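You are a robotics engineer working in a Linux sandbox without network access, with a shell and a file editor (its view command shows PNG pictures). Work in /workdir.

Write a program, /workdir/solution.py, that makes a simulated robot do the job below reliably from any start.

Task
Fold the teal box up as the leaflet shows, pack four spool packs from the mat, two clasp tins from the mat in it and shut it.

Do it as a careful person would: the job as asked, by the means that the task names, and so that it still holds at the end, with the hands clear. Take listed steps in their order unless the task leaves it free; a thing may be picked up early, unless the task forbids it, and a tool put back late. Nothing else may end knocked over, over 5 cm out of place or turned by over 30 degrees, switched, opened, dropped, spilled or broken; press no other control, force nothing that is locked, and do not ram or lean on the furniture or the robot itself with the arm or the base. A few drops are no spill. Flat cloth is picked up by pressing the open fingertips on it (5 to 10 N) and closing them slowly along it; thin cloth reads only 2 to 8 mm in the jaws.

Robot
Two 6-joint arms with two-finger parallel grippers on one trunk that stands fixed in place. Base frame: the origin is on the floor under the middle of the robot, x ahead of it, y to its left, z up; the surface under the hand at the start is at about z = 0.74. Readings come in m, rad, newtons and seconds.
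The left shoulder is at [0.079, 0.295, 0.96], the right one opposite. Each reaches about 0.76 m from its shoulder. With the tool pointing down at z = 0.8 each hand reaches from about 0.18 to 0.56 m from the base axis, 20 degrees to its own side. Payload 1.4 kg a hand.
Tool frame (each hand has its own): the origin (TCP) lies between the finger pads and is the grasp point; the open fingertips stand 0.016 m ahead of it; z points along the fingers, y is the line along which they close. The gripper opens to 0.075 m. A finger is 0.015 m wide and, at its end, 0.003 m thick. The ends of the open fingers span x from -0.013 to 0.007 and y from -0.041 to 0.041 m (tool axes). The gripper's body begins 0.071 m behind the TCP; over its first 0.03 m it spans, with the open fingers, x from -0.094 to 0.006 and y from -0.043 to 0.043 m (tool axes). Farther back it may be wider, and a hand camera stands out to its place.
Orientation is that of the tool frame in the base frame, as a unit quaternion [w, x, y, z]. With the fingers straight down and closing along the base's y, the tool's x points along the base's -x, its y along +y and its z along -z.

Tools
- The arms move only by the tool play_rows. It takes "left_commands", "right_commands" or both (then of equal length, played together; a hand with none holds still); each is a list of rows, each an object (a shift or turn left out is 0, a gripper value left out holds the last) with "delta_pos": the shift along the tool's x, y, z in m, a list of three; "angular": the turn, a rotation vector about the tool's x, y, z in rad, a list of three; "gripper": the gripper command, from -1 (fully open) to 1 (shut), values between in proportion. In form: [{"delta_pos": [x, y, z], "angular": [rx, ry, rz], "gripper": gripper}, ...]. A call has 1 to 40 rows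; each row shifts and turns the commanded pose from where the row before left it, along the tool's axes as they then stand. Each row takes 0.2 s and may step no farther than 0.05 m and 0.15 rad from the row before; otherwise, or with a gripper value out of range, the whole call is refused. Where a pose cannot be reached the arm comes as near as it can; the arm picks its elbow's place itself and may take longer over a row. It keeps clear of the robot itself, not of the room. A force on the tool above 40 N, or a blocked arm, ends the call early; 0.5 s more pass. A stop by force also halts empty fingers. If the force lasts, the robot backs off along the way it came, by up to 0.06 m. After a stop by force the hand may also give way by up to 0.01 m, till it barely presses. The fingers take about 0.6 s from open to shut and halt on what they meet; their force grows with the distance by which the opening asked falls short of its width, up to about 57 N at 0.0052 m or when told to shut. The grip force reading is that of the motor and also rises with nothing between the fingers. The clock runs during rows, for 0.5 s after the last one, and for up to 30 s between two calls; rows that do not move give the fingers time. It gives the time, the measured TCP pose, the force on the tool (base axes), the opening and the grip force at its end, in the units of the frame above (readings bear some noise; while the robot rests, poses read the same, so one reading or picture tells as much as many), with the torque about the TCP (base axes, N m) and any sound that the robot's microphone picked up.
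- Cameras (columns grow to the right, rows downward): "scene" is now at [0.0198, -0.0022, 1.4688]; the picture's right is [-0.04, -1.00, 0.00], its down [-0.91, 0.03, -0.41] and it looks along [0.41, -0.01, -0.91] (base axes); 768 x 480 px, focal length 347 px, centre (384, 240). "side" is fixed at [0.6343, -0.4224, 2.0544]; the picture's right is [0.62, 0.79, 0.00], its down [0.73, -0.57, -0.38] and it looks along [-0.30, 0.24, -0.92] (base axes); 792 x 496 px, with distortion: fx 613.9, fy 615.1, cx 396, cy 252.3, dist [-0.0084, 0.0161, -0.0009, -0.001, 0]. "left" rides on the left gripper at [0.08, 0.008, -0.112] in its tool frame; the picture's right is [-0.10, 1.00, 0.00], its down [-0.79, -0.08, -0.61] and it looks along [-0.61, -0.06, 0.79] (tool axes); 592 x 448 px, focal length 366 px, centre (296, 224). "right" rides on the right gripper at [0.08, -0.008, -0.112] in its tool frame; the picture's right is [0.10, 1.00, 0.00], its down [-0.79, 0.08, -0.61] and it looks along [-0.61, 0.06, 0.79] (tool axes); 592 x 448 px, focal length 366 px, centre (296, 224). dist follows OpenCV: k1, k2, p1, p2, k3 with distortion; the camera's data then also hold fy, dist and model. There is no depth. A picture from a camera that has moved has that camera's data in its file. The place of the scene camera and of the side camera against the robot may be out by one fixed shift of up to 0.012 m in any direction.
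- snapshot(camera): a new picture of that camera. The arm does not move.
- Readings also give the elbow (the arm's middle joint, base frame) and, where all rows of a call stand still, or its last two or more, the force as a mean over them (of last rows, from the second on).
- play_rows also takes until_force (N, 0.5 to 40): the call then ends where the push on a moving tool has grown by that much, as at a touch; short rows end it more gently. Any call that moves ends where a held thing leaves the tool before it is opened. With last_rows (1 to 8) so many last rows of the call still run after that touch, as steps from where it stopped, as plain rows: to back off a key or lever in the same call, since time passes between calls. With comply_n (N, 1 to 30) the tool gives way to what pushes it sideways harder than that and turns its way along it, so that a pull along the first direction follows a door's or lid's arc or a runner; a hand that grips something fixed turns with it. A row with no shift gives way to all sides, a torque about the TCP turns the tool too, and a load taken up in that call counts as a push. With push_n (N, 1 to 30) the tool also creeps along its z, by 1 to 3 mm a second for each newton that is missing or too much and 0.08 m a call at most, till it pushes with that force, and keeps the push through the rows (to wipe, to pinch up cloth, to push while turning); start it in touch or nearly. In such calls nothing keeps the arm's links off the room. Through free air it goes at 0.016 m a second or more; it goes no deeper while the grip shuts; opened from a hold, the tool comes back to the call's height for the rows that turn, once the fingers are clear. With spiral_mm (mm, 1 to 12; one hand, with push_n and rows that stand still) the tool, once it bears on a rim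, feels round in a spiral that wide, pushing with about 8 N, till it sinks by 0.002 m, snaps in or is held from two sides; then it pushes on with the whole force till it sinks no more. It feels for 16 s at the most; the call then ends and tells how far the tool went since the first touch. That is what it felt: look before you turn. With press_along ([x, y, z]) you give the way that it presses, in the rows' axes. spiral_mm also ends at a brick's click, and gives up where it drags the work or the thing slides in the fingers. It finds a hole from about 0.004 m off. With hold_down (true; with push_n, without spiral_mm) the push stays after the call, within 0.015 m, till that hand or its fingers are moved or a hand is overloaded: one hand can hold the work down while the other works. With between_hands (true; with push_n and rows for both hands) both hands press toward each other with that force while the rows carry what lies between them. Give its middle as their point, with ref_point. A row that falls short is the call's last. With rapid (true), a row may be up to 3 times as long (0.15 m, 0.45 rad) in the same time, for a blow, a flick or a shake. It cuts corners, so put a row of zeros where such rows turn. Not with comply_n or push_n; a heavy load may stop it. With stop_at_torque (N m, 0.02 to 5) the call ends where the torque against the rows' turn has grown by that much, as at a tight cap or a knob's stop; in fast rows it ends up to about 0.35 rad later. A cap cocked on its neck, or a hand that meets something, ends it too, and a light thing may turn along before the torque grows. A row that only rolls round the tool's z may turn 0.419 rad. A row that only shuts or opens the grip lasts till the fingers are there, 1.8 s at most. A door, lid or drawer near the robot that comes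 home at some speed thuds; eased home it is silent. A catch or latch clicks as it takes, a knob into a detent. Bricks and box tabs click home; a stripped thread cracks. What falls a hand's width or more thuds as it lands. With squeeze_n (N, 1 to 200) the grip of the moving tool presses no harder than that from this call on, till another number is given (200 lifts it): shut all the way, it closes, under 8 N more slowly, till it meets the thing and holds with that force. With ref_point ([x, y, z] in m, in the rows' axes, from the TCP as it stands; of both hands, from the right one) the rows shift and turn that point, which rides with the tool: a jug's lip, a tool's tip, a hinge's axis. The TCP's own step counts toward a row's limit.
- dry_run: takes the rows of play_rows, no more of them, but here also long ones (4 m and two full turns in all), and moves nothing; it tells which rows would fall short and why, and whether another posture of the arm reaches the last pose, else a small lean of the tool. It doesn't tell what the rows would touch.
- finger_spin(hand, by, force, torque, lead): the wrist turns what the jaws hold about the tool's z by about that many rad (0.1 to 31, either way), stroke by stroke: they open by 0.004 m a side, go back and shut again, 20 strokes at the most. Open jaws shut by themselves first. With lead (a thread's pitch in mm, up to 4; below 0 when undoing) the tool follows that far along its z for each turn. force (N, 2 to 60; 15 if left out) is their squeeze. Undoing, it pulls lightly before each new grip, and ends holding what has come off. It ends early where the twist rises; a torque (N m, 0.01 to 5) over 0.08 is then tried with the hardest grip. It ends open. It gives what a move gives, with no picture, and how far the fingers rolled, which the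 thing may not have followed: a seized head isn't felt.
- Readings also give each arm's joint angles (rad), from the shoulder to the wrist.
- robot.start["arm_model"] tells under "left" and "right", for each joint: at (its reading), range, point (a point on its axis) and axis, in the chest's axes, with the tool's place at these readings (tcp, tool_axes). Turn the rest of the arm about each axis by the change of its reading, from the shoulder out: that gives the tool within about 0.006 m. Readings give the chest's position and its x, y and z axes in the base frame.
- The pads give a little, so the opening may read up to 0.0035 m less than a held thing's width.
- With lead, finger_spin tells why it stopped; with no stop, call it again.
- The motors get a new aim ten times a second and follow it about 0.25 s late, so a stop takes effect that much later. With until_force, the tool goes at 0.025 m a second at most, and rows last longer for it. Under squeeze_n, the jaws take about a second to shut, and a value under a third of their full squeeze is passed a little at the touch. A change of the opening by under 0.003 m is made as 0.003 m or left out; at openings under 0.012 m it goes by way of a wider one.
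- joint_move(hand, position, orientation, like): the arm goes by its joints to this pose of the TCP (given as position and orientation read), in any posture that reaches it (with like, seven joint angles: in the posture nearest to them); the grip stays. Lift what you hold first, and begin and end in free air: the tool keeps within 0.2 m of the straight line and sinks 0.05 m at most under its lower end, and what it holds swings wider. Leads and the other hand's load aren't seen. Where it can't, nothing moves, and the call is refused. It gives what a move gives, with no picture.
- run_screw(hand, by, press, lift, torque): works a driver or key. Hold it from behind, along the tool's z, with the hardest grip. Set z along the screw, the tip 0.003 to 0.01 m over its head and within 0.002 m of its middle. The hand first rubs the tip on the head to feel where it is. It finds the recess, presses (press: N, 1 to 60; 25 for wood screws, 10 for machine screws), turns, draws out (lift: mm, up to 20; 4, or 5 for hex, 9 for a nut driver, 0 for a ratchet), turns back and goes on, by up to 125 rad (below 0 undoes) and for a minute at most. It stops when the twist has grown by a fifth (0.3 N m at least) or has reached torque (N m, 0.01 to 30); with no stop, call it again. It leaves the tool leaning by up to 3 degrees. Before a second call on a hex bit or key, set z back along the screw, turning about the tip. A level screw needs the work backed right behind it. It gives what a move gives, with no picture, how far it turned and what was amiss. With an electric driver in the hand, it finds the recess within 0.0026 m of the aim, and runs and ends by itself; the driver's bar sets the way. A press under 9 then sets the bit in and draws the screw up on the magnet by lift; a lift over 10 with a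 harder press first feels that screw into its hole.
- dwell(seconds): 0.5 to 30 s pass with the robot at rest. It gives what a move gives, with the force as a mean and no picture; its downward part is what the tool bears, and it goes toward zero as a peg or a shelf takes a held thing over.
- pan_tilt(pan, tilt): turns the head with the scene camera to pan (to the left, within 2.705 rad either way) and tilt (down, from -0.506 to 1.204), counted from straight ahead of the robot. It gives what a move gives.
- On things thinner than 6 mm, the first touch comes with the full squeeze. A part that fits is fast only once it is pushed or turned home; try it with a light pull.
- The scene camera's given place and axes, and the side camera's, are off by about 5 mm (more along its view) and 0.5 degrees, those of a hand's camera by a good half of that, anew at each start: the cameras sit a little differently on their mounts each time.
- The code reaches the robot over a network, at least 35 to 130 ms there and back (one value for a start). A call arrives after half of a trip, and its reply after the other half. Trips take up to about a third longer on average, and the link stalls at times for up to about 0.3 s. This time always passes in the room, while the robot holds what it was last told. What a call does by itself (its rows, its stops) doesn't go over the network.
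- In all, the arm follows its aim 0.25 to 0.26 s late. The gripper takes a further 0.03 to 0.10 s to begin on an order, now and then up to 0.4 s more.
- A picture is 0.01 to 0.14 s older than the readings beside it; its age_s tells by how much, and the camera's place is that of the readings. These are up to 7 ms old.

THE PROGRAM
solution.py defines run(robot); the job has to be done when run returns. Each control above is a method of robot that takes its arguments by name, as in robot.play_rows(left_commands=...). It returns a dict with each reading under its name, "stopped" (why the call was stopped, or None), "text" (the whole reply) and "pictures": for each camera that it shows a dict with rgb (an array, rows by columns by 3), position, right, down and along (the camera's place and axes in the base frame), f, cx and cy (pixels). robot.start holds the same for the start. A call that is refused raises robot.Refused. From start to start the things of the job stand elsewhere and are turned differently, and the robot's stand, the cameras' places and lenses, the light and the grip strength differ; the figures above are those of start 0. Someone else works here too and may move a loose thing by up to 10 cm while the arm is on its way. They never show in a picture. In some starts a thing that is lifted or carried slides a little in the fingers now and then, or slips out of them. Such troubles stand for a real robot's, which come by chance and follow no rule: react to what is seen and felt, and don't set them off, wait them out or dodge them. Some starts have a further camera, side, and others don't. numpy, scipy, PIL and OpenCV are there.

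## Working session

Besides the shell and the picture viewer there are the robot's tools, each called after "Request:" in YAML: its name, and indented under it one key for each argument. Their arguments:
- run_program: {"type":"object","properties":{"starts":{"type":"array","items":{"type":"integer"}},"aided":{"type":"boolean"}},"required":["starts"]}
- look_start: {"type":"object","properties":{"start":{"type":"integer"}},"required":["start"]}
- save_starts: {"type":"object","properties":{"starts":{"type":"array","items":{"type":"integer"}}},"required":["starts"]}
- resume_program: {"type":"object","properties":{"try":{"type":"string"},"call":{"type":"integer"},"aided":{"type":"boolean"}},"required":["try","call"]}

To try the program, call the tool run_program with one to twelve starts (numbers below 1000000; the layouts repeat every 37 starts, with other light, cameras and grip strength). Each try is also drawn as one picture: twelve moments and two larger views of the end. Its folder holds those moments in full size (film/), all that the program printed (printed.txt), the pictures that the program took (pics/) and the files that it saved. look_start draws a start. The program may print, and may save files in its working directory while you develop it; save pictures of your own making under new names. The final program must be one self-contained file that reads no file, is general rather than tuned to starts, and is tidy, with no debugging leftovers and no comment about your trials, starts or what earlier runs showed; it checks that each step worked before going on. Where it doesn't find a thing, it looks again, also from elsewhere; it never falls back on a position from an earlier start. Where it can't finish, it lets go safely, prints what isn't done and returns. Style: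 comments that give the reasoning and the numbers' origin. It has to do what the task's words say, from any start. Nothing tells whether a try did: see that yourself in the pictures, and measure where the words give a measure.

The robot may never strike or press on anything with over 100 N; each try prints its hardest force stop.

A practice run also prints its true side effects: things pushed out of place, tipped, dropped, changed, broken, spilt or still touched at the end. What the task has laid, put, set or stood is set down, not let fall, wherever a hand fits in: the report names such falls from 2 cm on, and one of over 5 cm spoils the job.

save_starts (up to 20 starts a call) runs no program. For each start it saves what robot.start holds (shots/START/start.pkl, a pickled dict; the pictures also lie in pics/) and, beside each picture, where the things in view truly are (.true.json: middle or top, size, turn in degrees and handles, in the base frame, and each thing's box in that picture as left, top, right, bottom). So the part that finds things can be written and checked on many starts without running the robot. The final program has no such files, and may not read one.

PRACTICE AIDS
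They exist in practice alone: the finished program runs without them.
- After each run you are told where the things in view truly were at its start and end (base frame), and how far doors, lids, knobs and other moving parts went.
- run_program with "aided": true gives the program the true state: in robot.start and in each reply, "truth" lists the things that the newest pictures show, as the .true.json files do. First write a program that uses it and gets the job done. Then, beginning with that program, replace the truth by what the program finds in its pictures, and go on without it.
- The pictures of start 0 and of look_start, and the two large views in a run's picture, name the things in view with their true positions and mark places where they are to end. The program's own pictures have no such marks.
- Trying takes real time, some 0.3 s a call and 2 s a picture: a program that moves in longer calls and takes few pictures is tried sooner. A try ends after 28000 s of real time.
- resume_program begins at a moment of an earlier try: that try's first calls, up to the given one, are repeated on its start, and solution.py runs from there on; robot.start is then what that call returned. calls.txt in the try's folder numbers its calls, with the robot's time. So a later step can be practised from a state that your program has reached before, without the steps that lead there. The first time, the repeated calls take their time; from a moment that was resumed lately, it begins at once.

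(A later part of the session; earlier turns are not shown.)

```bash
cd /workdir; cat src/p2*.py src/p3*.py src/p4*.py
```

```text
# ------------------------------------------------------------------------ box

# The box's own frame: origin under the middle of its base, x toward the far side wall,
# y toward the front wall. The blank's measures were taken from close hand pictures.
BOARD = 0.003
SIDE_HINGE, FRONT_HINGE, EAR_HINGE, WING_HINGE = 0.0965, 0.0865, 0.083, 0.092
TOP_HINGE, INNER_HINGE, INNER_END = 0.1396, 0.1463, 0.1973
LID_HINGE, FLAP_HINGE = -0.14, -0.303
WALL, WING, FLAP, LID = 0.053, 0.0447, 0.0443, LID_HINGE - FLAP_HINGE
ENDS = {'near': -1, 'far': 1}

# outline: flat corners (x, y); cut: for each edge from that corner on, whether it is a cut edge
Panel = namedtuple('Panel', 'parent hinge outward outline cut')


def make_panels():
    def panel(parent, hinge, outward, corners, mirror=(1, 1)):
        corners = np.array(corners, float)
        return Panel(parent, np.r_[np.multiply(hinge, mirror), BOARD / 2], np.r_[np.multiply(outward, mirror), 0],
                     corners[:, :2] * mirror, corners[:, 2] > 0)

    def strip(parent, y0, y1, half0, half1, cut_end=0, cut_sides=1):
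        return panel(parent, (0, y0), (0, np.sign(y1 - y0)),
                     [(half0, y0, cut_sides), (half1, y1, cut_end), (-half1, y1, cut_sides), (-half0, y0, 0)])

    panels = {'base': strip(None, -FRONT_HINGE, FRONT_HINGE, SIDE_HINGE, SIDE_HINGE, cut_sides=0),
              'front wall': strip('base', FRONT_HINGE, TOP_HINGE, 0.098, 0.098),
              'wall top': strip('front wall', TOP_HINGE, INNER_HINGE, 0.0935, 0.0935),
              'inner wall': strip('wall top', INNER_HINGE, INNER_END, 0.0935, 0.0906, cut_end=1),
              'back wall': strip('base', -FRONT_HINGE, LID_HINGE, SIDE_HINGE, SIDE_HINGE),
              'lid': strip('back wall', LID_HINGE, FLAP_HINGE, 0.093, 0.093, cut_sides=0),
              'flap': strip('lid', FLAP_HINGE, FLAP_HINGE - FLAP, 0.0876, 0.0757, cut_end=1)}
    for end, s in ENDS.items():
        panels[end + ' wall'] = panel('base', (SIDE_HINGE, 0), (1, 0), [
            (SIDE_HINGE, -0.0835, 0), (0.1495, -0.0835, 1), (0.1495, 0.0835, 0), (SIDE_HINGE, 0.0835, 0)], (s, 1))
        for which, t in (('front', 1), ('back', -1)):
            panels[f'{end} {which} ear'] = panel(end + ' wall', (0.12, EAR_HINGE), (0, 1), [
                (0.0995, EAR_HINGE, 1), (0.0995, 0.1424, 1), (0.1375, 0.1424, 1), (0.1475, 0.124, 1),
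                (0.1475, EAR_HINGE, 0)], (s, t))
        panels[end + ' wing'] = panel('lid', (WING_HINGE, -0.236), (1, 0), [
            (WING_HINGE, -0.146, 1), (0.101, -0.1474, 1), (0.110, -0.153, 1), (0.1194, -0.164, 1),
            (0.1367, -0.1946, 1), (0.1367, -0.2778, 1), (WING_HINGE, -0.2954, 0)], (s, 1))
        panels[end + ' tab'] = panel('inner wall', (0.053, INNER_END), (0, 1), [
            (0.0355, INNER_END, 1), (0.038, 0.2002, 1), (0.069, 0.2002, 1), (0.071, INNER_END, 0)], (s, 1))
    return panels


PANELS = make_panels()
HINGED = [name for name in PANELS if name != 'base' and 'tab' not in name]
# A state of the box is a dict: 'x', 'y', 'yaw', and the angle of each hinged panel.


def frame_of(state):
    return Frame(state['x'], state['y'], state['yaw'])


def folded(state):
    """For each panel, (R, t) that take its flat points to where they are in the box's frame."""
    moves = {None: (np.eye(3), np.zeros(3))}
    for name, panel in PANELS.items():
        R0, t0 = moves[panel.parent]
        R = turn(cross(panel.outward, UP), state.get(name, 0))
        moves[name] = (R0 @ R, t0 + R0 @ (panel.hinge - R @ panel.hinge))
    return moves


def surface_grid(outline, step=0.014):
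    """Points along a flat outline and within it."""
    rim = [np.linspace(a, b, int(np.linalg.norm(b - a) / step) + 1, endpoint=False)
           for a, b in zip(outline, np.roll(outline, -1, axis=0))]
    grid = product(*(np.arange(lo + step, hi, step) for lo, hi in zip(outline.min(axis=0), outline.max(axis=0))))
    contour = outline.astype(np.float32)
    points = np.vstack(rim + [p for p in grid if cv2.pointPolygonTest(contour, p, False) > 0])
    return np.c_[points, np.full(len(points), BOARD / 2)]


FLAT_POINTS = {name: surface_grid(panel.outline) for name, panel in PANELS.items()}


def box_points(state):
    """Points all over the card, in the box's frame."""
    moves = folded(state)
    return np.vstack([points @ moves[name][0].T + moves[name][1] for name, points in FLAT_POINTS.items()])


def box_faces(state):
    """For each panel in the base frame: its corners at mid-board, its normal and its cut edges."""
    frame, moves, faces = frame_of(state), folded(state), []
    for name, panel in PANELS.items():
        R, t = moves[name]
        faces.append((frame.place(panel.outline @ R[:, :2].T + R[:, 2] * BOARD / 2 + t), frame.R @ R[:, 2], panel.cut))
    return faces


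# --------------------------------------------------------------------- seeing

def tealness(rgb):
    """About 0.6 on the card's faces, lit or shaded; about 0 on its brown cut edges and on all else."""
    r, g, b = np.moveaxis(rgb.astype(np.float32), -1, 0)
    return (g + b - 2 * r) / (r + g + b + 30)


def disc(radius):
    return cv2.getStructuringElement(cv2.MORPH_ELLIPSE, (2 * radius + 1, 2 * radius + 1))


def in_front(points, near=0.02):
    """The part of a polygon (camera frame) that lies ahead of the camera."""
    if points[:, 2].min() >= near:
        return points
    kept = []
    for a, b in zip(points, np.roll(points, -1, axis=0)):
        if a[2] >= near:
            kept.append(a)
        if (a[2] < near) != (b[2] < near):
            kept.append(a + (b - a) * (near - a[2]) / (b[2] - a[2]))
    return np.array(kept).reshape(-1, 3)


def back_to_front(faces, eye):
    """The order in which to paint panels: one that lies wholly behind another's plane comes first."""
    normals = np.array([n for _, n, _ in faces])
    middles = np.array([corners.mean(axis=0) for corners, _, _ in faces])
    normals *= np.sign(((eye - middles) * normals).sum(axis=1))[:, None]
    heights = [corners @ normals.T - (middles * normals).sum(axis=1) for corners, _, _ in faces]
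    behind = np.array([h.max(axis=0) < BOARD for h in heights])
    ahead = np.array([h.min(axis=0) > -BOARD for h in heights])
    before = (behind & ~ahead) | (ahead & ~behind).T
    waits = (before & ~before.T).astype(float)
    urge, order = waits.sum(axis=0) - 0.1 * np.linalg.norm(middles - eye, axis=1), []
    for _ in faces:
        order.append(urge.argmin())
        urge -= waits[order[-1]]
        urge[order[-1]] = np.inf
    return order


class View:
    """A picture with its camera, reduced to where teal is seen and where that can be told."""

    FINE = 3  # the model is drawn this much finer than the picture, for sub-pixel edges

    def __init__(self, picture, place=None, axes=None, shrink=1):
        self.rgb = cv2.resize(picture['rgb'], None, fx=1 / shrink, fy=1 / shrink, interpolation=cv2.INTER_AREA)
        self.f, self.centre = picture['f'] / shrink, np.array([picture['cx'], picture['cy']]) / shrink - 0.5
        self.place = np.array(picture['position']) if place is None else place
        given = np.array([picture['right'], picture['down'], picture['along']]).T
        self.axes = Rotation.from_matrix(given).as_matrix() if axes is None else axes
        teal = tealness(self.rgb)
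        full = np.median(teal[teal > 0.3]) if (teal > 0.3).sum() > 200 else 0.6
        self.teal = np.clip(teal / (0.8 * full), 0, 1)
        # Broad dark patches may be fingers in front of the card: they tell nothing.
        dark = ((self.rgb.max(axis=2) < 90) & (self.teal < 0.5)).astype(np.uint8)
        self.known = 1 - cv2.dilate(cv2.morphologyEx(dark, cv2.MORPH_OPEN, disc(3)), disc(2)).astype(np.float32)
        self.window = np.array([[0, 0], self.teal.shape[::-1]])

    def pixels(self, points):
        seen = (points - self.place) @ self.axes
        return self.centre + self.f * seen[..., :2] / np.maximum(seen[..., 2:], 0.01)

    def on_level(self, pixels, height=0):
        """Where the rays through pixels meet the level at a height over the table."""
        slopes = (np.asarray(pixels) - self.centre) / self.f
        rays = slopes @ self.axes[:, :2].T + self.axes[:, 2]
        return self.place + rays * (TABLE + height - self.place[2]) / np.minimum(rays[..., 2:], -1e-3)

    def from_above(self, image, xs, ys, height=0):
        """The image as a map of a level: rows go with xs, columns with ys."""
        grid = np.stack(np.broadcast_arrays(xs[:, None], ys, TABLE + height), axis=-1)
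        where = self.pixels(grid).astype(np.float32)
        return cv2.remap(image, where[..., 0], where[..., 1], cv2.INTER_LINEAR)

    def hide_balls(self, centres, radii):
        depths = (centres - self.place) @ self.axes[:, 2]
        for pixel, radius, depth in zip(self.pixels(centres), radii, depths):
            if depth > 0.05 and abs(pixel).max() < 3000:
                cv2.circle(self.known, pixel.astype(int).tolist(), int(self.f * radius / depth * 1.2) + 2, 0, -1)

    def hide_polygon(self, corners):
        seen = in_front((corners - self.place) @ self.axes)
        if len(seen):
            cv2.fillPoly(self.known, [(self.centre + self.f * seen[:, :2] / seen[:, 2:]).astype(np.int32)], 0)

    def crop_to(self, points, border):
        """Compare only round these points, in a window whose sides divide by 8."""
        pixels, size = self.pixels(points), np.array(self.teal.shape[::-1]) // 8
        low = np.clip((pixels.min(axis=0) - border) // 8, 0, size - 1).astype(int)
        self.window = 8 * np.array([low, np.clip((pixels.max(axis=0) + border) // 8 + 1, low + 1, size)], int)

    def part(self, image):
        (x0, y0), (x1, y1) = self.window
        return image[y0:y1, x0:x1]

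    def draw(self, faces):
        """The box as this camera would see it: 1 on its faces, 0 on cut edges and elsewhere."""
        size = self.window[1] - self.window[0]
        canvas = np.zeros(size[::-1] * self.FINE, np.uint8)
        origin = (self.centre - self.window[0] + 0.5) * self.FINE - 0.5

        def paint(polygon, value):
            polygon = in_front(polygon)
            if len(polygon):
                pixels = origin + self.f * self.FINE * polygon[:, :2] / polygon[:, 2:]
                cv2.fillConvexPoly(canvas, (pixels * 16).round().astype(np.int32), value, cv2.LINE_8, 4)

        for k in back_to_front(faces, self.place):
            corners, normal, cut = faces[k]
            corners, half = (corners - self.place) @ self.axes, normal @ self.axes * BOARD / 2
            half = -half if half @ corners[0] > 0 else half
            paint(corners - half, 255)
            for a, b in zip(corners[cut], np.roll(corners, -1, axis=0)[cut]):
                facing = cross(b - a, half)
                if (facing @ a) * (facing @ (a - corners.mean(axis=0))) < 0:
                    paint(np.array([a - half, b - half, b + half, a + half]), 0)
            paint(corners + half, 255)
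        return cv2.resize(canvas, size.tolist(), interpolation=cv2.INTER_AREA).astype(np.float32) / 255

    def mismatch(self, faces, cell):
        """Drawing less picture, blurred over cells of that many pixels."""
        miss = (self.draw(faces) - self.part(self.teal)) * self.part(self.known)
        miss = cv2.resize(miss, None, fx=1 / cell, fy=1 / cell, interpolation=cv2.INTER_AREA)
        return cv2.GaussianBlur(miss, (0, 0), 0.8).ravel()

    def overlap(self, state):
        """The share of the model's faces that is seen teal, and their area in pixels."""
        drawn = self.draw(box_faces(state)) * self.part(self.known)
        return (drawn * self.part(self.teal)).sum() / (drawn.sum() + 1), drawn.sum()


def descend(misfit, pixel, spread, cells):
    """Gauss-Newton from coarse to fine for small changes of some values.

    misfit(changes, cell) gives the residuals, pixel the change of each value that moves its
    edges by about a pixel, spread how far it is expected to be off. Gives changes and their
    information matrix; 0.5 is the residuals' noise, allowing for their being blurred together.
    """
    x, prior = np.zeros(len(pixel)), np.diag(1 / np.square(spread))
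    for cell in cells:
        J = np.array([(misfit(x + step, cell) - misfit(x - step, cell)) / (2 * step.sum())
                      for step in np.diag(pixel) * cell * 0.6]).T / 0.5
        information = J.T @ J + prior
        step = np.linalg.solve(information, J.T @ misfit(x, cell) / 0.5 + prior @ x)
        x -= step / max(1, abs(step / pixel).max() / (3 * cell))
    return x, information


def fit_box(view, state, spreads, cells=(4, 4, 2, 2, 1, 1)):
    """The state with the named values fitted to the picture."""
    names = list(spreads)
    scale = np.linalg.norm(frame_of(state).origin - view.place) / view.f  # m per pixel
    reach = {'yaw': 0.2, 'back wall': 0.15, 'lid': 0.15, 'front wall': 0.08}  # from the axis to the farthest edge
    pixel = np.array([scale if name in 'xy' else np.degrees(scale / reach.get(name, 0.05)) for name in names])

    def changed(changes):
        return {**state, **{name: state[name] + change for name, change in zip(names, changes)}}

    changes, _ = descend(lambda changes, cell: view.mismatch(box_faces(changed(changes)), cell),
                         pixel, list(spreads.values()), cells)
    return changed(changes)


def misfit_of(view, state, cell=1):
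    return np.square(view.mismatch(box_faces(state), cell)).sum()


def refit_box(view, state, moved):
    """Fit place and all angles; those of the moved panels may be anywhere, so they are scanned first."""
    view.crop_to(frame_of(state).place(box_points(state)), 56)
    place = {'x': 0.03, 'y': 0.03, 'yaw': 10}
    state = fit_box(view, state, place, (8, 8, 4, 4))
    scans = [[{name: angle} for angle in range(-20, 121, 7)] for name in moved if name not in ('wall top', 'inner wall')]
    if 'wall top' in moved:  # the front's three panels hide one another, so they are scanned together
        scans.append([{'front wall': a, 'wall top': min(b, 85), 'inner wall': max(0, b - 85)}
                      for a in range(0, 100, 9) for b in range(0, 190, 10)])
    for _ in range(2):
        for scan in scans:
            state = min([state] + [{**state, **angles} for angles in scan], key=lambda fit: misfit_of(view, fit, 2))
        state = fit_box(view, state, place, (4, 2))
    return fit_box(view, state, {**place, **{name: 15 if name in moved else 3 for name in HINGED}}, (2, 2, 1, 1))


def fit_camera(view, state, cells=(8, 8, 8, 4, 4, 2, 2, 1, 1, 1), spread=(0.06, 0.02)):
    """Move the view's camera till the known box fits; gives the information on (turn, shift)."""
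    faces, place, axes = box_faces(state), view.place, view.axes
    depth = place[2] - TABLE

    def misfit(changes, cell):
        view.axes, view.place = axes @ spin(changes[:3]), place + changes[3:]
        return view.mismatch(faces, cell)

    changes, information = descend(misfit, np.repeat([1, depth], 3) / view.f, np.repeat(spread, 3), cells)
    misfit(changes, 8)
    return information


def search_box(view, state, yaws):
    """Find the box anew, folded as in state: lay it on the largest teal patch at each of these turns."""
    patches = cv2.morphologyEx(((view.teal > 0.5) * view.known).astype(np.uint8), cv2.MORPH_CLOSE, disc(1))
    count, _, stats, centres = cv2.connectedComponentsWithStats(patches)
    if count < 2:
        return None
    middle = view.on_level(centres[1 + stats[1:, cv2.CC_STAT_AREA].argmax()])
    view.crop_to(middle + 0.4 * np.array([X, -X, Y, -Y]), 0)
    offset, tries = box_points(state).mean(axis=0), []
    for yaw in yaws:
        x, y, _ = middle - turn(UP, yaw) @ offset
        tries.append(fit_box(view, {**state, 'x': x, 'y': y, 'yaw': yaw}, {'x': 0.1, 'y': 0.1, 'yaw': 30}, (8, 8, 8)))
    return fit_box(view, min(tries, key=lambda found: misfit_of(view, found, 4)), {'x': 0.1, 'y': 0.1, 'yaw': 30})



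# ---------------------------------------------------------------------- items

MAT, MAT_HALF = 0.005, np.array([0.088, 0.135])  # its thickness and half sides


def pinkness(rgb):
    """About 0.4 on the spools' thread, 0.1 at most on all else."""
    r, g, b = np.moveaxis(rgb.astype(np.float32), -1, 0)
    return np.maximum(r - g, 0) / (r + g + b + 30)


def lightness(rgb):
    """A logarithm, so that contrasts are the same in sun and shade."""
    return np.log(rgb.astype(np.float32).mean(axis=-1) + 20)


def spool_marks(along):
    """Points on the upper side of a pack's two spools (0.029 across, side by side along x)."""
    return [(middle + 0.0135 * np.sin(a), y, 0.0145 + 0.0135 * np.cos(a))
            for middle in (-0.0145, 0.0145) for a in (-0.9, -0.3, 0.3, 0.9) for y in along]


def border_marks(x, y, z):
    """Points along a rectangle of these half sides."""
    return [(a * x, b * y, z) for s in (-1, 1) for k in (-0.7, 0, 0.7) for a, b in ((s, k), (k, s))]


# A thing is told by a feature that is high at some marks on it and low at others: a pack by the
# thread that shows on both sides of its 0.019 band, a tin by the 0.028 x 0.016 label on its grey
# round lid. It is gripped across its width, along x. least is half of its usual contrast.
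Kind = namedtuple('Kind', 'name width length height rounding feature high low least')
PACK = Kind('spool pack', 0.058, 0.044, 0.029, 0, pinkness, spool_marks((-0.0125, 0.0125)),
            spool_marks((-0.006, 0.006)) + [(x, y, 0.022) for x in (-0.035, 0.035) for y in (-0.0125, 0.0125)] * 2, 0.045)
TIN = Kind('clasp tin', 0.043, 0.043, 0.023, 0.0215, lightness, border_marks(0.0115, 0.0058, 0.023),
           border_marks(0.0172, 0.0112, 0.023), 0.25)
DARK_MAT = Kind('mat', *MAT_HALF * 2, MAT, 0, lightness,
                *([mark for off in (0.003, 0.01) for mark in border_marks(*MAT_HALF + s * off, 0)] for s in (1, -1)), 0)
Item = namedtuple('Item', 'kind x y yaw foot')


def from_item(item, points):
    kind, local = item.kind, (points - (item.x, item.y, TABLE + item.foot)) @ turn(UP, item.yaw)
    beyond = np.maximum(abs(local[..., :2]) - (kind.width / 2, kind.length / 2) + kind.rounding, 0)
    return np.maximum(np.hypot(beyond[..., 0], beyond[..., 1]) - kind.rounding, local[..., 2] - kind.height)


def match(view, kind, xs, ys, yaws, foot):
    """Contrast between a kind's high and low marks, for each turn and place."""
    distance = np.linalg.norm(view.place - (xs.mean(), ys.mean(), TABLE))
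    image = cv2.GaussianBlur(kind.feature(view.rgb), (0, 0), 0.001 * view.f / distance)
    scores = []
    for yaw in yaws:
        high, low = (np.array([view.from_above(image, xs + x, ys + y, foot + z)
                               for x, y, z in np.array(marks) @ turn(UP, yaw).T]) for marks in (kind.high, kind.low))
        scores.append(high.mean(axis=0) - low.mean(axis=0) - low.std(axis=0) - 0.25 * high.std(axis=0))
    return np.array(scores)


def pinpoint(view, item, within):
    """The item's best fit near where it was thought to be, and its contrast there."""
    for reach, turns in ((within, 18), (within / 4, 6)):
        steps = np.linspace(-1, 1, 13)
        xs, ys, yaws = item.x + steps * reach, item.y + steps * reach, item.yaw + steps[::2] * turns
        scores = match(view, item.kind, xs, ys, yaws, item.foot)
        k, i, j = np.unravel_index(scores.argmax(), scores.shape)
        item = item._replace(x=xs[i], y=ys[j], yaw=yaws[k])
    return item, scores.max()


def find(view, kind, count, xs, ys, foot_at, taken=()):
    """Up to count things of a kind, best first, but none where one is taken already."""
    yaws = np.arange(0, 180, 15)
    scores = match(view, kind, xs, ys, yaws, MAT)
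    best, found = scores.max(axis=0), []
    for other in taken:
        best[np.hypot(xs[:, None] - other.x, ys - other.y) < 0.036] = -1
    for _ in range(count + 2):
        i, j = np.unravel_index(best.argmax(), best.shape)
        found.append(pinpoint(view, Item(kind, xs[i], ys[j], yaws[scores[:, i, j].argmax()], foot_at(xs[i], ys[j])), 0.008))
        best[np.hypot(xs[:, None] - xs[i], ys - ys[j]) < 0.036] = -1
    return [item for item, score in sorted(found, key=lambda fit: -fit[1])[:count] if score > kind.least]
```

```bash
cd /workdir; cat src/p5*.py
```

```text
# ---------------------------------------------------------------------- bench

ORDER = [(PACK, 4), (TIN, 2)]
HEAD_PANS, HEAD_TILT = (-0.15, 0.25, -0.55), 1.08  # the first one shows the table between both shoulders
# What to expect of an arm's errors (task: 2 to 6 degrees, some mm); the shoulder always hangs a little.
USUAL_ERRORS = np.r_[0, -0.02, np.zeros(13)]
ERROR_SPREAD = np.repeat([0.06, 0.02, 0.01, 0.004], [6, 3, 3, 3])
REPEAT_SPREAD = np.repeat([0.003, 0.0009], 3)  # play and friction leave this much (rad, m) of a pose to chance


def hand_in_space(aim):
    balls = hand_balls(aim.gap)
    return aim.p + balls[:, :3] @ aim.R.T, balls[:, 3]


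class Bench:
    """The table and what is on it, as the pictures have shown it, and the arms' ways over it."""

    def __init__(self, robot):
        self.robot, self.rig = robot, Rig(robot)
        self.arms = self.rig.arms
        self.eye = np.zeros(3), np.eye(3)  # the head camera's shift and turn from where it is said to be
        self.box, self.items, self.packed = None, [], []
        self.edge = self.leaflet = self.mat = self.pan = None

    # Pictures

    def picture(self, camera):
        return self.robot.snapshot(camera=camera)['pictures'][camera]

    def turn_head(self, pan):
        self.rig.take(self.robot.pan_tilt(pan=pan, tilt=HEAD_TILT))

    def head_view(self):
        view = View(self.picture('scene'))
        view.place, view.axes = view.place + self.eye[0], view.axes @ self.eye[1]
        for side, arm in self.arms.items():
            view.hide_balls(*arm_balls(side, arm.true_angles(arm.q)))
            view.hide_balls(*hand_in_space(arm.pose()))
            view.hide_balls(np.linspace(*forward(side, arm.q)[2][1:3], 7), np.full(7, 0.045))
        return self.hide_others(view)

    def hand_view(self, arm, picture, q, shrink=1):
        view = View(picture, *arm.lens_at(q), shrink)
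        p, R = arm.tips_at(q)[:2]
        outline = np.array([(-0.006, 0.006), (0.012, 0.006), (0.045, -0.075), (-0.006, -0.075)])
        for s in (-1, 1):
            view.hide_polygon(p + np.c_[np.full(4, 0.012), s * (outline[:, 0] + arm.opening / 2), outline[:, 1]] @ R.T)
        view.known[int(0.72 * len(view.known)):] = 0  # the gripper's rail
        return self.hide_others(view)

    def hide_others(self, view):
        """The leaflet's drawings are teal too, and packed items cover the card."""
        if self.leaflet is not None:
            foot, right, left = self.leaflet
            view.hide_polygon(np.array([(foot + 0.12 * up, y, TABLE + up) for y, up in (
                (right, 0.012), (left, 0.012), (left, 0.4), (right, 0.4))]))
        for item in self.packed:
            view.hide_balls(frame_of(self.box).place([(item.x, item.y, 0.018)]), [0.03])
        return view

    # The first look

    def survey(self):
        self.rig.swing({side: [PARKED[side]] for side in SIDES})
        for self.pan in HEAD_PANS:
            self.turn_head(self.pan)
            view = self.head_view()
            self.box = search_box(view, dict.fromkeys(HINGED, 0), range(-180, 180, 30))
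            if self.box and view.overlap(self.box)[0] > 0.8:
                break
        else:
            raise GiveUp('the flat blank is not to be seen')
        place, axes = view.place, view.axes
        view.crop_to(frame_of(self.box).place(box_points(self.box)), 8)
        fit_camera(view, self.box, (2, 2, 1, 1, 1), (0.009, 0.007))
        self.eye = view.place - place, axes.T @ view.axes
        self.find_furniture(view)
        self.find_items(view)
        self.find_mat(view)

    def find_furniture(self, view):
        x, y = self.box['x'], self.box['y']
        # The table's edge runs along y: it is the first step in colour that most columns share.
        xs = np.arange(x - 0.05, 0.17, -0.002)
        top = cv2.GaussianBlur(view.from_above(view.rgb, xs, y + np.arange(-0.38, 0.38, 0.002)).astype(float), (0, 0), 1)
        steps = np.median(abs(top[4:] - top[:-4]).sum(axis=2), axis=1)
        self.edge = xs[3:][np.argmax(np.r_[steps, 99] > 40)]
        # The leaflet's foot is 0.033 nearer than its lowest drawings seem to lie on the table.
        count, labels, stats, _ = cv2.connectedComponentsWithStats((view.teal > 0.5).astype(np.uint8))
        areas = stats[1:, cv2.CC_STAT_AREA]
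        drawings = [view.on_level(np.argwhere(labels == k + 1)[:, ::-1])
                    for k in range(count - 1) if 40 < areas[k] < areas.max() / 4]
        lowest = sorted((d for d in drawings if d[:, 0].min() > x + 0.15), key=lambda d: d[:, 0].min())[:3]
        if lowest:
            points = np.vstack(lowest)
            self.leaflet = points[:, 0].min() - 0.033, points[:, 1].min() - 0.06, points[:, 1].max() + 0.09

    def find_mat(self, view):
        """It lies under the items, whose rows run along it."""
        if len(self.items) > 3:
            places = np.array([item[1:3] for item in self.items])
            along = np.linalg.svd(places - places.mean(axis=0))[2][0]
            mat = Item(DARK_MAT, *places.mean(axis=0), bearing(along) + 90, 0)
            self.mat = pinpoint(view, pinpoint(view, mat, 0.04)[0], 0.012)[0]

    def find_items(self, view):
        """The items that are not yet in the box."""
        far = self.leaflet[0] + 0.06 if self.leaflet else 0.8
        xs, ys = np.arange(self.edge, far, 0.004), np.arange(self.box['y'] - 0.1, 0.45, 0.004)
        self.items, taken = [], list(map(self.on_table, self.packed))
        for kind, count in ORDER:
            count -= sum(item.kind is kind for item in self.packed)
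            self.items += find(view, kind, count, xs, ys, self.foot_at, taken + self.items) if count else []

    def on_table(self, item):
        """An item of the box's frame in the base frame."""
        x, y, _ = frame_of(self.box).place((item.x, item.y, 0))
        return item._replace(x=x, y=y, yaw=item.yaw + self.box['yaw'])

    def in_box(self, item):
        x, y, _ = frame_of(self.box).local((item.x, item.y, TABLE))
        return item._replace(x=x, y=y, yaw=item.yaw - self.box['yaw'])

    # Room

    def from_mat(self, points):
        if self.mat is None:
            return np.ones(points.shape[:-1])
        return (abs(Frame(*self.mat[1:4]).local(points)[..., :2]) - MAT_HALF).max(axis=-1)

    def from_base(self, points):
        return (abs(frame_of(self.box).local(points)[..., :2]) - (SIDE_HINGE, FRONT_HINGE)).max(axis=-1)

    def foot_at(self, x, y):
        point = np.array([x, y, TABLE])
        return MAT if self.from_mat(point) < 0 else BOARD if self.from_base(point) < 0 else 0

    def footing(self, points):
        """How far points are from leaving the bare table."""
        return np.minimum(points[..., 0] - self.edge, self.from_mat(points))

    def room(self, points, but=None):
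        """Distance from the robot's body (as dry_run shows it), the leaflet and the loose items."""
        x, y, z = np.moveaxis(points, -1, 0)
        room = np.minimum(np.maximum(x - 0.16, abs(z - 0.822) - 0.023), np.maximum(x - 0.09, z - 0.85))
        if self.leaflet:
            foot, right, left = self.leaflet
            room = np.minimum(room, np.maximum(foot + 0.12 * (z - TABLE) - x, np.maximum(right - y, y - left)))
        for item in self.items:
            if item is not but:
                room = np.minimum(room, from_item(item, points))
        return room

    # Moving through free air

    def travel(self, side, q, gap=None, states=(), wanted=0.02):
        """Swing an arm to a posture, by way of higher ones if the straight way is not clear."""
        arm, other = self.arms[side], self.arms[SIDES[side == 'left']]
        card = cKDTree(np.vstack([frame_of(state).place(box_points(state)) for state in (self.box, *states)]))
        others = [arm_balls(other.side, posture) for posture in (other.q_sent, other.true_angles(other.q))]
        span = max(arm.gap, gap or 0)

        def clearance(posture):
            centres, radii = hand_in_space(arm.tips_at(posture)._replace(gap=span))
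            room = np.minimum(self.room(centres), np.minimum(card.query(centres)[0], centres[:, 2] - TABLE))
            return min((room - radii).min(), *(apart(arm_balls(side, posture), balls) for balls in others))

        def vias(posture):
            p, R = arm.tips_at(posture)[:2]
            inward = (SHOULDER[side] - p) * (1, 1, 0)
            higher = [arm.rough(p + UP * up + inward * back, R) for up, back in ((0.05, 0), (0.1, 0.1), (0.17, 0.2))]
            tucked = np.r_[posture[0], -0.25, 0.05, 1.4, 0, posture[5]]
            return [[]] + [[via] for via in higher if joint_slack(via) > 0] + [[tucked]]

        def length(route):
            return np.linalg.norm(np.diff([arm.q_wanted] + route, axis=0) * (3, 3, 3, 1, 1, 0.5), axis=1).sum()

        def least(route):
            return min(clearance(between) for a, b in zip([arm.q_wanted] + route, route)
                       for between in np.linspace(a, b, int(abs(b - a).max() / 0.07) + 3)[1:])

        wanted = min(wanted, clearance(arm.q_wanted) - 0.002, clearance(q) - 0.002)
        tried = []
        for route in sorted((a + b + [q] for a, b in product(vias(arm.q_wanted), vias(q))), key=length):
            tried.append((least(route), route))
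            if tried[-1][0] >= wanted:
                break
        self.rig.swing({side: max(tried, key=lambda pair: pair[0])[1]}, gap)

    def park(self, states=()):
        """The hand that is nearer to its own side goes first."""
        for side in sorted(SIDES, key=lambda side: abs(self.arms[side].q[0] - PARKED[side][0])):
            if abs(self.arms[side].q_wanted - PARKED[side]).max() > 0.01:
                self.travel(side, PARKED[side], states=states, wanted=0.03)
                self.rig.sync(side)

    def back_off(self):
        """After a stroke went wrong: let go, and draw the fingers out the way they point."""
        for side, arm in self.arms.items():
            p, R = arm.pose()[:2]
            if p[2] < TABLE + 0.2:
                arm.settle()
                arm.gap = arm.opening
                for aim in (Aim(p, R, min(WIDE, arm.opening + 0.03)), Aim(p - R[:, 2] * 0.04 + UP * 0.01, R),
                            Aim(p - R[:, 2] * 0.05 + UP * 0.06, R)):
                    try:
                        self.rig.go({side: [aim]}, squeeze_n=200)
                    except Setback:
                        continue

    # Keeping track of the box

    def look(self, expected=None):
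        """Park and fit the box anew; expected: the angles that the last stroke was to leave."""
        before, self.box = self.box, {**self.box, **(expected or {})}
        moved = [name for name in expected or () if name in PANELS]
        self.park([before])
        for pan in (self.pan, *HEAD_PANS):
            if pan != self.pan:
                self.turn_head(pan)
            view = self.head_view()
            state = refit_box(view, self.box, moved)
            if view.overlap(state)[0] < 0.85:
                found = search_box(view, state, state['yaw'] + np.array([-40, -20, 0, 20, 40]))
                state = min(state, refit_box(view, found or state, HINGED), key=lambda fit: misfit_of(view, fit))
            if pan != self.pan:
                self.turn_head(self.pan)
            if view.overlap(state)[0] > 0.7:
                self.box = state
                self.find_items(view)
                return view
        raise GiveUp('the box is not to be seen')

    def box_shift(self):
        """How far the box is from where it was, seen past the arms."""
        view = self.head_view()
        view.crop_to(frame_of(self.box).place(box_points(self.box)), 48)
        found = fit_box(view, self.box, {'x': 0.03, 'y': 0.03, 'yaw': 10}, (8, 8, 8, 4, 4, 2, 2))
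        return np.hypot(found['x'] - self.box['x'], found['y'] - self.box['y'])

    # Calibration

    def sighting_postures(self, arm, count):
        """Postures, as unlike as may be, from which the hand camera sees many corners of the blank."""
        chance, n = np.random.default_rng(0), 8000
        p = np.c_[chance.uniform(0.25, 0.6, n), self.box['y'] + chance.uniform(-0.3, 0.5, n),
                  TABLE + chance.uniform(0.075, 0.15, n)]
        R = (Rotation.from_rotvec(chance.uniform(-0.75, 0.75, (n, 3)) * (1, 1, 0))
             * Rotation.from_rotvec(chance.uniform(-np.pi, np.pi, (n, 1)) * UP)).as_matrix() @ upright(-X)
        q, balls = arm.rough(p, R), hand_balls(0)
        centres = p[:, None] + balls[:, :3] @ R.transpose(0, 2, 1)
        # As yet the hand may be 0.03 from where it is thought to be.
        free = (np.minimum(self.room(centres) - 0.035, centres[..., 2] - TABLE - 0.065) - balls[:, 3]).min(axis=1) > 0
        corners = frame_of(self.box).place(np.vstack([np.pad(panel.outline[panel.cut], ((0, 0), (0, 1)))
                                                      for panel in PANELS.values()]))
        seen = (corners - (p + R @ (LENS_PLACE[arm.side] - UP * TIP))[:, None]) @ (R @ LENS_AXES[arm.side])
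        across, down = (seen[..., k] / np.maximum(seen[..., 2], 0.001) for k in (0, 1))
        in_view = ((abs(across) < 0.75) & (down > -0.56) & (down < np.minimum(0.2, 0.8 * abs(across) - 0.2))
                   & (seen[..., 2] < 0.45)).sum(axis=1) * (free & (joint_slack(q) > 0.15))
        q, weights = q[in_view >= min(14, in_view.max() * 0.7)], np.array([2, 2, 2, 1, 1, 0.7])
        chosen = [q[np.linalg.norm(q[:, 4:], axis=1).argmin()]]
        while len(chosen) < count:
            chosen.append(q[cdist(q * weights, np.array(chosen) * weights).min(axis=1).argmax()])
        for k in range(1, count):  # on to the nearest each time
            chosen[k:] = sorted(chosen[k:], key=lambda posture: abs(posture - chosen[k - 1]).max())
        return chosen

    def calibrate(self, arm):
        """Fit the arm's errors to where its camera is found to be, over the flat blank."""
        def sight(q, picture, cells):
            view = self.hand_view(arm, picture, q, shrink=2)
            view.crop_to(frame_of(self.box).place(box_points(self.box)), 40)
            spread = np.linalg.inv(fit_camera(view, self.box, cells)) + np.diag(REPEAT_SPREAD ** 2)
            return q, view.place, view.axes, np.linalg.cholesky(np.linalg.inv(spread)).T

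        def misses(errors):
            return np.array([weight @ np.r_[rotvec(lens[1].T @ axes), place - lens[0]]
                             for q, place, axes, weight in sightings for lens in [arm.lens_at(q, errors)]])

        def residuals(errors):
            miss = misses(errors)
            damping = (1 + np.square(miss).sum(axis=1, keepdims=True) / 20) ** 0.35  # a bad fit counts less
            return np.r_[(miss / damping).ravel(), (errors - USUAL_ERRORS) / ERROR_SPREAD]

        def update():
            arm.errors = least_squares(residuals, arm.errors, x_scale=ERROR_SPREAD, max_nfev=15).x

        shots, sightings = [], []
        for q in self.sighting_postures(arm, 16):
            self.travel(arm.side, q, gap=0, wanted=0.045)
            shots.append((arm.links(), self.picture(arm.side)))
            sightings.append(sight(*shots[-1], (8, 8, 8, 8, 4, 4, 2)))
            update()
        sightings = [sight(*shot, (4, 2, 2, 1, 1)) for shot in shots]
        update()
        self.park()
        return np.median(np.linalg.norm(misses(arm.errors), axis=1)) < 8
```

```bash
cd /workdir; cat src/p6*.py src/p9*.py
```

```text
# ------------------------------------------------------------------- planning

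# A step is a stroke for one or two hands, written in the box's frame. ways lists for each hand how
# it may stand to the work, casts which arms may take the parts, leaves the state it is to leave.
Step = namedtuple('Step', 'name stroke ways casts leaves')
# cost: how much less a way is liked; flip: which way along a hinge the camera points.
Way = namedtuple('Way', 'cost flip lean spot', defaults=(1, 0, None))
Choice = namedtuple('Choice', 'score margin pose cast ways')
EITHER_HAND, EITHER_WAY_ROUND = [('right',), ('left',)], [('right', 'left'), ('left', 'right')]
# The hand's outermost balls: fingertips, the corners of its body, camera and wrist.
HULL = np.array([(0, 0, -0.004, 0.004), (-0.045, 0, -0.046, 0.008), (0.08, 0, -0.13, 0.024), (-0.044, 0, -0.18, 0.045)]
                + [(x, y, -0.1, 0.018) for x in (-0.078, -0.01) for y in (-0.04, 0.04)])


class Understudy:
    """Stands in for a hand while a stroke is planned: it notes each aim and always gets there."""

    def __init__(self, way, cast, script):
        self.way, self.cast, self.script, self.aim = way, cast, script, None

    def come(self, aim):
        self.go([aim])

    def go(self, aims, partner=None, **_):
        if partner:
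            self.cast[self is self.cast[0]].go([partner])
        for aim in aims:
            self.aim = aim._replace(gap=self.aim.gap) if aim.gap is None else aim
            self.script.append([hand.aim for hand in self.cast])

    def pose(self):
        return self.aim

    def relax(self):
        pass

    def clicks(self):
        return 2


class Hand:
    """A hand at work on the box; its aims and poses are in the box's frame."""

    def __init__(self, bench, side, way, cast, wary):
        self.bench, self.arm, self.way, self.cast, self.wary = bench, bench.arms[side], way, cast, wary
        self.frame, self.aim, self.worked = frame_of(bench.box), None, False

    def come(self, aim):
        self.bench.travel(self.arm.side, self.arm.solve(self.frame.outward(aim)), aim.gap)
        self.bench.rig.sync(self.arm.side)
        first, self.aim = not any(hand.aim for hand in self.cast), aim
        if first and self.wary and self.bench.box_shift() > 0.012:
            raise Setback('the box seems to have been moved')

    def go(self, aims, partner=None, **options):
        """partner: an aim for the other hand, reached at the same time."""
        self.worked = True
        moves = {self: aims, self.cast[self is self.cast[0]]: [partner]} if partner else {self: aims}
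        self.bench.rig.go({hand.arm.side: [self.frame.outward(aim) for aim in own] for hand, own in moves.items()},
                          **options)
        for hand, own in moves.items():
            hand.aim = own[-1]

    def pose(self):
        return self.frame.inward(self.arm.pose())

    def relax(self):
        """End a squeeze: the next opening counts from where the jaws are."""
        self.arm.gap = self.arm.opening

    def clicks(self):
        return self.bench.rig.heard.count('click')


def rehearse(step, ways):
    """The stroke as a list of moments, each with the aim of every hand (None while it is parked)."""
    cast, script = [], []
    cast += [Understudy(way, cast, script) for way in ways]
    step.stroke(*cast)
    return script


def key_moments(script):
    def differ(a, b):
        if a is None or b is None:
            return a is not b
        return np.linalg.norm(a.p - b.p) > 0.012 or abs(a.R - b.R).max() > 0.1 or abs(a.push - b.push).max() > 4

    keys = [0]
    for k, moment in enumerate(script):
        if any(map(differ, moment, script[keys[-1]])):
            keys.append(k)
    return keys


def placed(points, poses):
    """Points of the box's frame in the base frame, for an array of box poses (x, y, yaw)."""
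    turns = Rotation.from_rotvec(np.radians(poses[:, 2:]) * UP).as_matrix()
    return np.c_[poses[:, :2], np.full(len(poses), TABLE)][:, None] + points @ turns.transpose(0, 2, 1), turns


# A margin of 1 is ample: 0.12 rad to the joints' limits, 0.015 m of room, 0.02 m to the table's edge.

def hand_margins(bench, arm, aims, poses):
    aims = list({id(aim): aim for aim in aims if aim}.values())
    p, turns = placed(np.array([aim.p for aim in aims]), poses)
    margins = joint_slack(arm.rough(p, turns[:, None] @ np.array([aim.R for aim in aims]))).min(axis=1) / 0.12
    within = margins > 0
    if within.any():
        balls = placed(np.vstack([aim.p + HULL[:, :3] @ aim.R.T for aim in aims]), poses[within])[0]
        room = (bench.room(balls) - np.tile(HULL[:, 3], len(aims))).min(axis=1)
        margins[within] = np.minimum(margins[within], room / 0.015)
        # Fingertips that touch down or press need the table under them.
        feet = [tip for aim in aims for s in (-0.5, 0.5) for tip in [aim.p + aim.R[:, 1] * aim.gap * s]
                if tip[2] < 0.005 or aim.push[2] < -2.5]
        if feet:
            footing = bench.footing(placed(np.array(feet), poses[within])[0]).min(axis=1)
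            margins[within] = np.minimum(margins[within], footing / 0.02)
    return margins


def box_margins(bench, poses):
    """The box has to lie on the table, clear of the mat, the items and the leaflet."""
    points = box_points(bench.box)
    corners = cv2.convexHull(points[:, :2].astype(np.float32))[:, 0]
    rim = surface_grid(corners, 0.03)
    rim = placed(rim[[cv2.pointPolygonTest(corners, p[:2].tolist(), True) < 0.002 for p in rim]], poses)[0]
    weight = placed(points.mean(axis=0)[None], poses)[0][:, 0]
    return np.minimum(np.minimum(bench.room(rim), bench.from_mat(rim)).min(axis=1) / 0.015,
                      (weight[:, 0] - bench.edge - 0.015) / 0.02)


def arms_margin(one, other):
    """Of two arms' balls at the same moments; the robot keeps their commanded poses apart."""
    return min([apart(a, b) for own, others in zip(one, other) if own and others for a, b in zip(own, others)],
               default=1) / 0.02


def worth(margin):
    return np.minimum(margin, 1) + 0.15 * np.clip(margin - 1, 0, 1)


def best_choice(bench, step, poses, costs, limits):
    """The best pose of the box with cast and ways; costs and limits (of the margin) go with the poses."""
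    usual = [ways[0] for ways in step.ways]
    keys = key_moments(rehearse(step, usual))
    parts = [[[script[k][role] for k in keys] for way in ways
              for script in [rehearse(step, usual[:role] + [way] + usual[role + 1:])]]
             for role, ways in enumerate(step.ways)]
    margins, bounds = [[] for _ in step.casts], []
    for c, cast in enumerate(step.casts):
        bound = np.full(len(poses), np.inf)
        for role, side in enumerate(cast):
            margins[c].append(np.full((len(parts[role]), len(poses)), -9.))
            useful = bound > 0
            for w, aims in enumerate(parts[role] if useful.any() else []):
                margins[c][role][w, useful] = np.minimum(hand_margins(bench, bench.arms[side], aims, poses[useful]),
                                                         limits[useful])
            dislike = np.array([[way.cost] for way in step.ways[role]])
            bound = np.minimum(bound, (worth(margins[c][role]) - dislike).max(axis=0))
        bounds.append(bound - costs)

    def balls(side, aims, frame):
        arm, found = bench.arms[side], {None: None}
        for aim in aims:
            if aim and id(aim) not in found:
                p, R, _, push = frame.outward(aim)
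                q = arm.rough(p, R)
                found[id(aim)] = arm_balls(side, q + arm.windup(q, push)), arm_balls(side, q + arm.errors[:6])
        return [found[aim and id(aim)] for aim in aims]

    best = Choice(-np.inf, -9, None, None, None)
    for flat in np.argsort(-np.ravel(bounds))[:60]:
        c, n = divmod(flat, len(poses))
        if bounds[c][n] <= max(best.score + 0.02, -costs[n]):
            continue
        cast, frame = step.casts[c], Frame(*poses[n])
        ranked = [sorted(((worth(m) - way.cost, m, w) for w, (way, m) in enumerate(zip(ways, own[:, n])) if m > 0),
                         reverse=True)[:count] for ways, own, count in zip(step.ways, margins[c], (3, 24))]
        bodies = [{w: balls(side, part[w], frame) for *_, w in own} for side, part, own in zip(cast, parts, ranked)
                  if len(cast) > 1]
        for picks in product(*ranked):
            chosen = [w for *_, w in picks]
            margin = min(m for _, m, _ in picks)
            ways = [own[w] for own, w in zip(step.ways, chosen)]
            cost = costs[n] + sum(way.cost for way in ways)
            if bodies and worth(margin) - cost > best.score:
                margin = min(margin, arms_margin(*(own[w] for own, w in zip(bodies, chosen))))
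            if margin > 0 and worth(margin) - cost > best.score:
                best = Choice(worth(margin) - cost, margin, poses[n], cast, ways)
    return best


def pose_of(state):
    return np.array([state['x'], state['y'], state['yaw']])


def plan(bench, steps, may_move):
    """Gives the step to do now and how: one of these, or one that slides the box to a better place for one."""
    here = pose_of(bench.box)
    step, staying = max(((step, best_choice(bench, step, here[None], np.zeros(1), np.full(1, 9.))) for step in steps),
                        key=lambda pair: pair[1].score)
    if staying.score > 0.55 or not may_move:
        return step, staying
    mover = slide(bench.box, here)
    turns = np.arange(-75, 76, 7.5) if mover.name == 'carry' else [0]
    poses = np.array(list(product(np.arange(bench.edge + 0.02, 0.6, 0.015), np.arange(-0.42, 0.03, 0.02), turns)))
    poses = np.vstack([here, poses + (0, 0, here[2])])
    room = box_margins(bench, poses)
    # The way there has to be clear, and one grip has to reach both its ends.
    passing = np.min([box_margins(bench, here + (poses - here) * k) for k in (0.3, 0.6)], axis=0)
    grips = np.array([hand_margins(bench, bench.arms[side], [aim for aim, in rehearse(mover, [way])], poses)
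                      for side in SIDES for way in mover.ways[0]])
    direct = (np.minimum(grips, grips[:, :1]).max(axis=0) > 0.25) & (passing > min(room[0], 0.2) - 0.1)
    far = np.linalg.norm((poses - here) * (1, 1, 0.003), axis=1)
    fit = room > 0.3
    moving = best_choice(bench, step, poses[fit], (0.3 + far + 0.3 * ~direct)[fit], room[fit] + 0.3)
    if moving.score <= staying.score or not (fit & direct).any():
        return step, staying
    stages = poses[fit & direct]
    mover = slide(bench.box, stages[np.linalg.norm((stages - moving.pose) * (1, 1, 0.003), axis=1).argmin()])
    return mover, best_choice(bench, mover, here[None], np.zeros(1), np.full(1, 9.))


# -------------------------------------------------------------------- the job

WALLS, WINGS = ([f'{end} {part}' for end in ENDS] for part in ('wall', 'wing'))
EARS = [f'{end} {which} ear' for which in ('front', 'back') for end in ENDS]


def perform(bench, step, choice, wary):
    cast = []
    cast += [Hand(bench, side, way, cast, wary) for side, way in zip(choice.cast, choice.ways)]
    try:
        step.stroke(*cast)
        done = True
    except Setback as setback:
        print(f'{step.name}: {setback}')
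        bench.back_off()
        done = False
    bench.look(step.leaves if done or any(hand.worked for hand in cast) else None)
    return done or any(hand.worked for hand in cast)


def keep_at(bench, due, what):
    """Do the steps that due(state, tries) lists, in any order, till it lists none.

    tries counts for each step how often in a row it has been done to little avail.
    """
    tries, slides, wary = Counter(), 0, True
    for _ in range(40):
        steps = due(bench.box, tries)
        if not steps:
            return
        if max(tries.values(), default=0) > 5:
            break
        step, choice = plan(bench, steps, may_move=slides < 4)
        if choice.cast is None:
            break
        before = bench.box
        wary = perform(bench, step, choice, wary)
        slides = slides + 1 if step not in steps else 0
        if wary and step in steps:
            gained = sum(bench.box[name] - before[name] for name in step.leaves)
            tries[step.name] = 0 if gained > 8 and before.get(step.name, 90) < 60 else tries[step.name] + 1
    raise GiveUp(what)


def calibrate(bench):
    """Has to be done anew if the blank was moved meanwhile."""
    for arm in bench.arms.values():
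        for _ in range(3):
            before = pose_of(bench.box)
            fits = bench.calibrate(arm)
            bench.look()
            if fits and np.linalg.norm((pose_of(bench.box) - before) * (1, 1, 0.003)) < 0.005:
                break
        else:
            raise GiveUp(f'the {arm.side} arm cannot be calibrated')


def raise_sides(bench):
    """They cannot be bent again once the ears are in, and the front only locks if they stand well."""
    keep_at(bench, lambda state, tries: [outer_panel(name, state, tries[name]) for name in WALLS
                                         if state[name] < 85 - 1.5 * tries[name]], 'the side walls are not up')


def fold_ears(bench):
    keep_at(bench, lambda state, tries: [fold_ear(name, state, tries[name]) for name in EARS
                                         if state[name] < 82 - 3 * tries[name]], 'the ears are not folded in')


def lock_front(bench):
    def due(state, tries):
        wall, top, inner = (state[name] for name in ('front wall', 'wall top', 'inner wall'))
        if wall > 80 and top + inner > 155:
            locked = bench.rig.heard.count('click') >= 2 or tries['tabs'] >= 2
            return [] if locked and wall > 85 and top + inner > 168 else [seat_front(state)]
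        if top < 20 and wall < 20:
            return [crease_wall_top(state)]
        return [tuck_front(state) if top > 45 - 4 * tries['front wall'] else fold_front_over(state)]

    keep_at(bench, due, 'the front wall is not locked')


def crease_lid(bench):
    """The wings and the flap can only be bent while the table backs the lid."""
    keep_at(bench, lambda state, tries: [outer_panel(name, state, tries[name]) for name in WINGS + ['flap']
                                         if state[name] < (52 if name == 'flap' else 85 - tries[name])],
            'the wings and the flap are not folded')


def raise_back(bench):
    keep_at(bench, lambda state, tries: [raise_back_wall(state)] if state['back wall'] < 25 else [],
            'the back wall is not up')


def pack(bench):
    for _ in range(30):
        if len(bench.packed) == len(PLACES):
            return
        transfer = Packer(bench).next_transfer()
        if transfer is None:
            break
        try:
            move_item(bench, transfer)
            if transfer.end.item.foot == BOARD:
                bench.packed.append(bench.in_box(transfer.end.item))
        except Setback as setback:
            print(f'{transfer.start.item.kind.name}: {setback}')
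            bench.back_off()
        bench.look()
    raise GiveUp(f'only {len(bench.packed)} of the {len(PLACES)} items are packed')


def shut(bench):
    def due(state, tries):
        down = state['back wall'] > 80 and state['back wall'] + state['lid'] > 174
        return [] if down else [shut_lid(state, bench.packed)]

    keep_at(bench, due, 'the lid is not shut')


STAGES = [Bench.survey, calibrate, raise_sides, fold_ears, lock_front, crease_lid, raise_back, pack, shut]


def run(robot):
    bench = Bench(robot)
    try:
        for stage in STAGES:
            stage(bench)
        print('The box is folded, packed and shut.')
    except (GiveUp, Setback, robot.Refused) as reason:
        bench.back_off()
        print(f'Not done: {reason}.')
```

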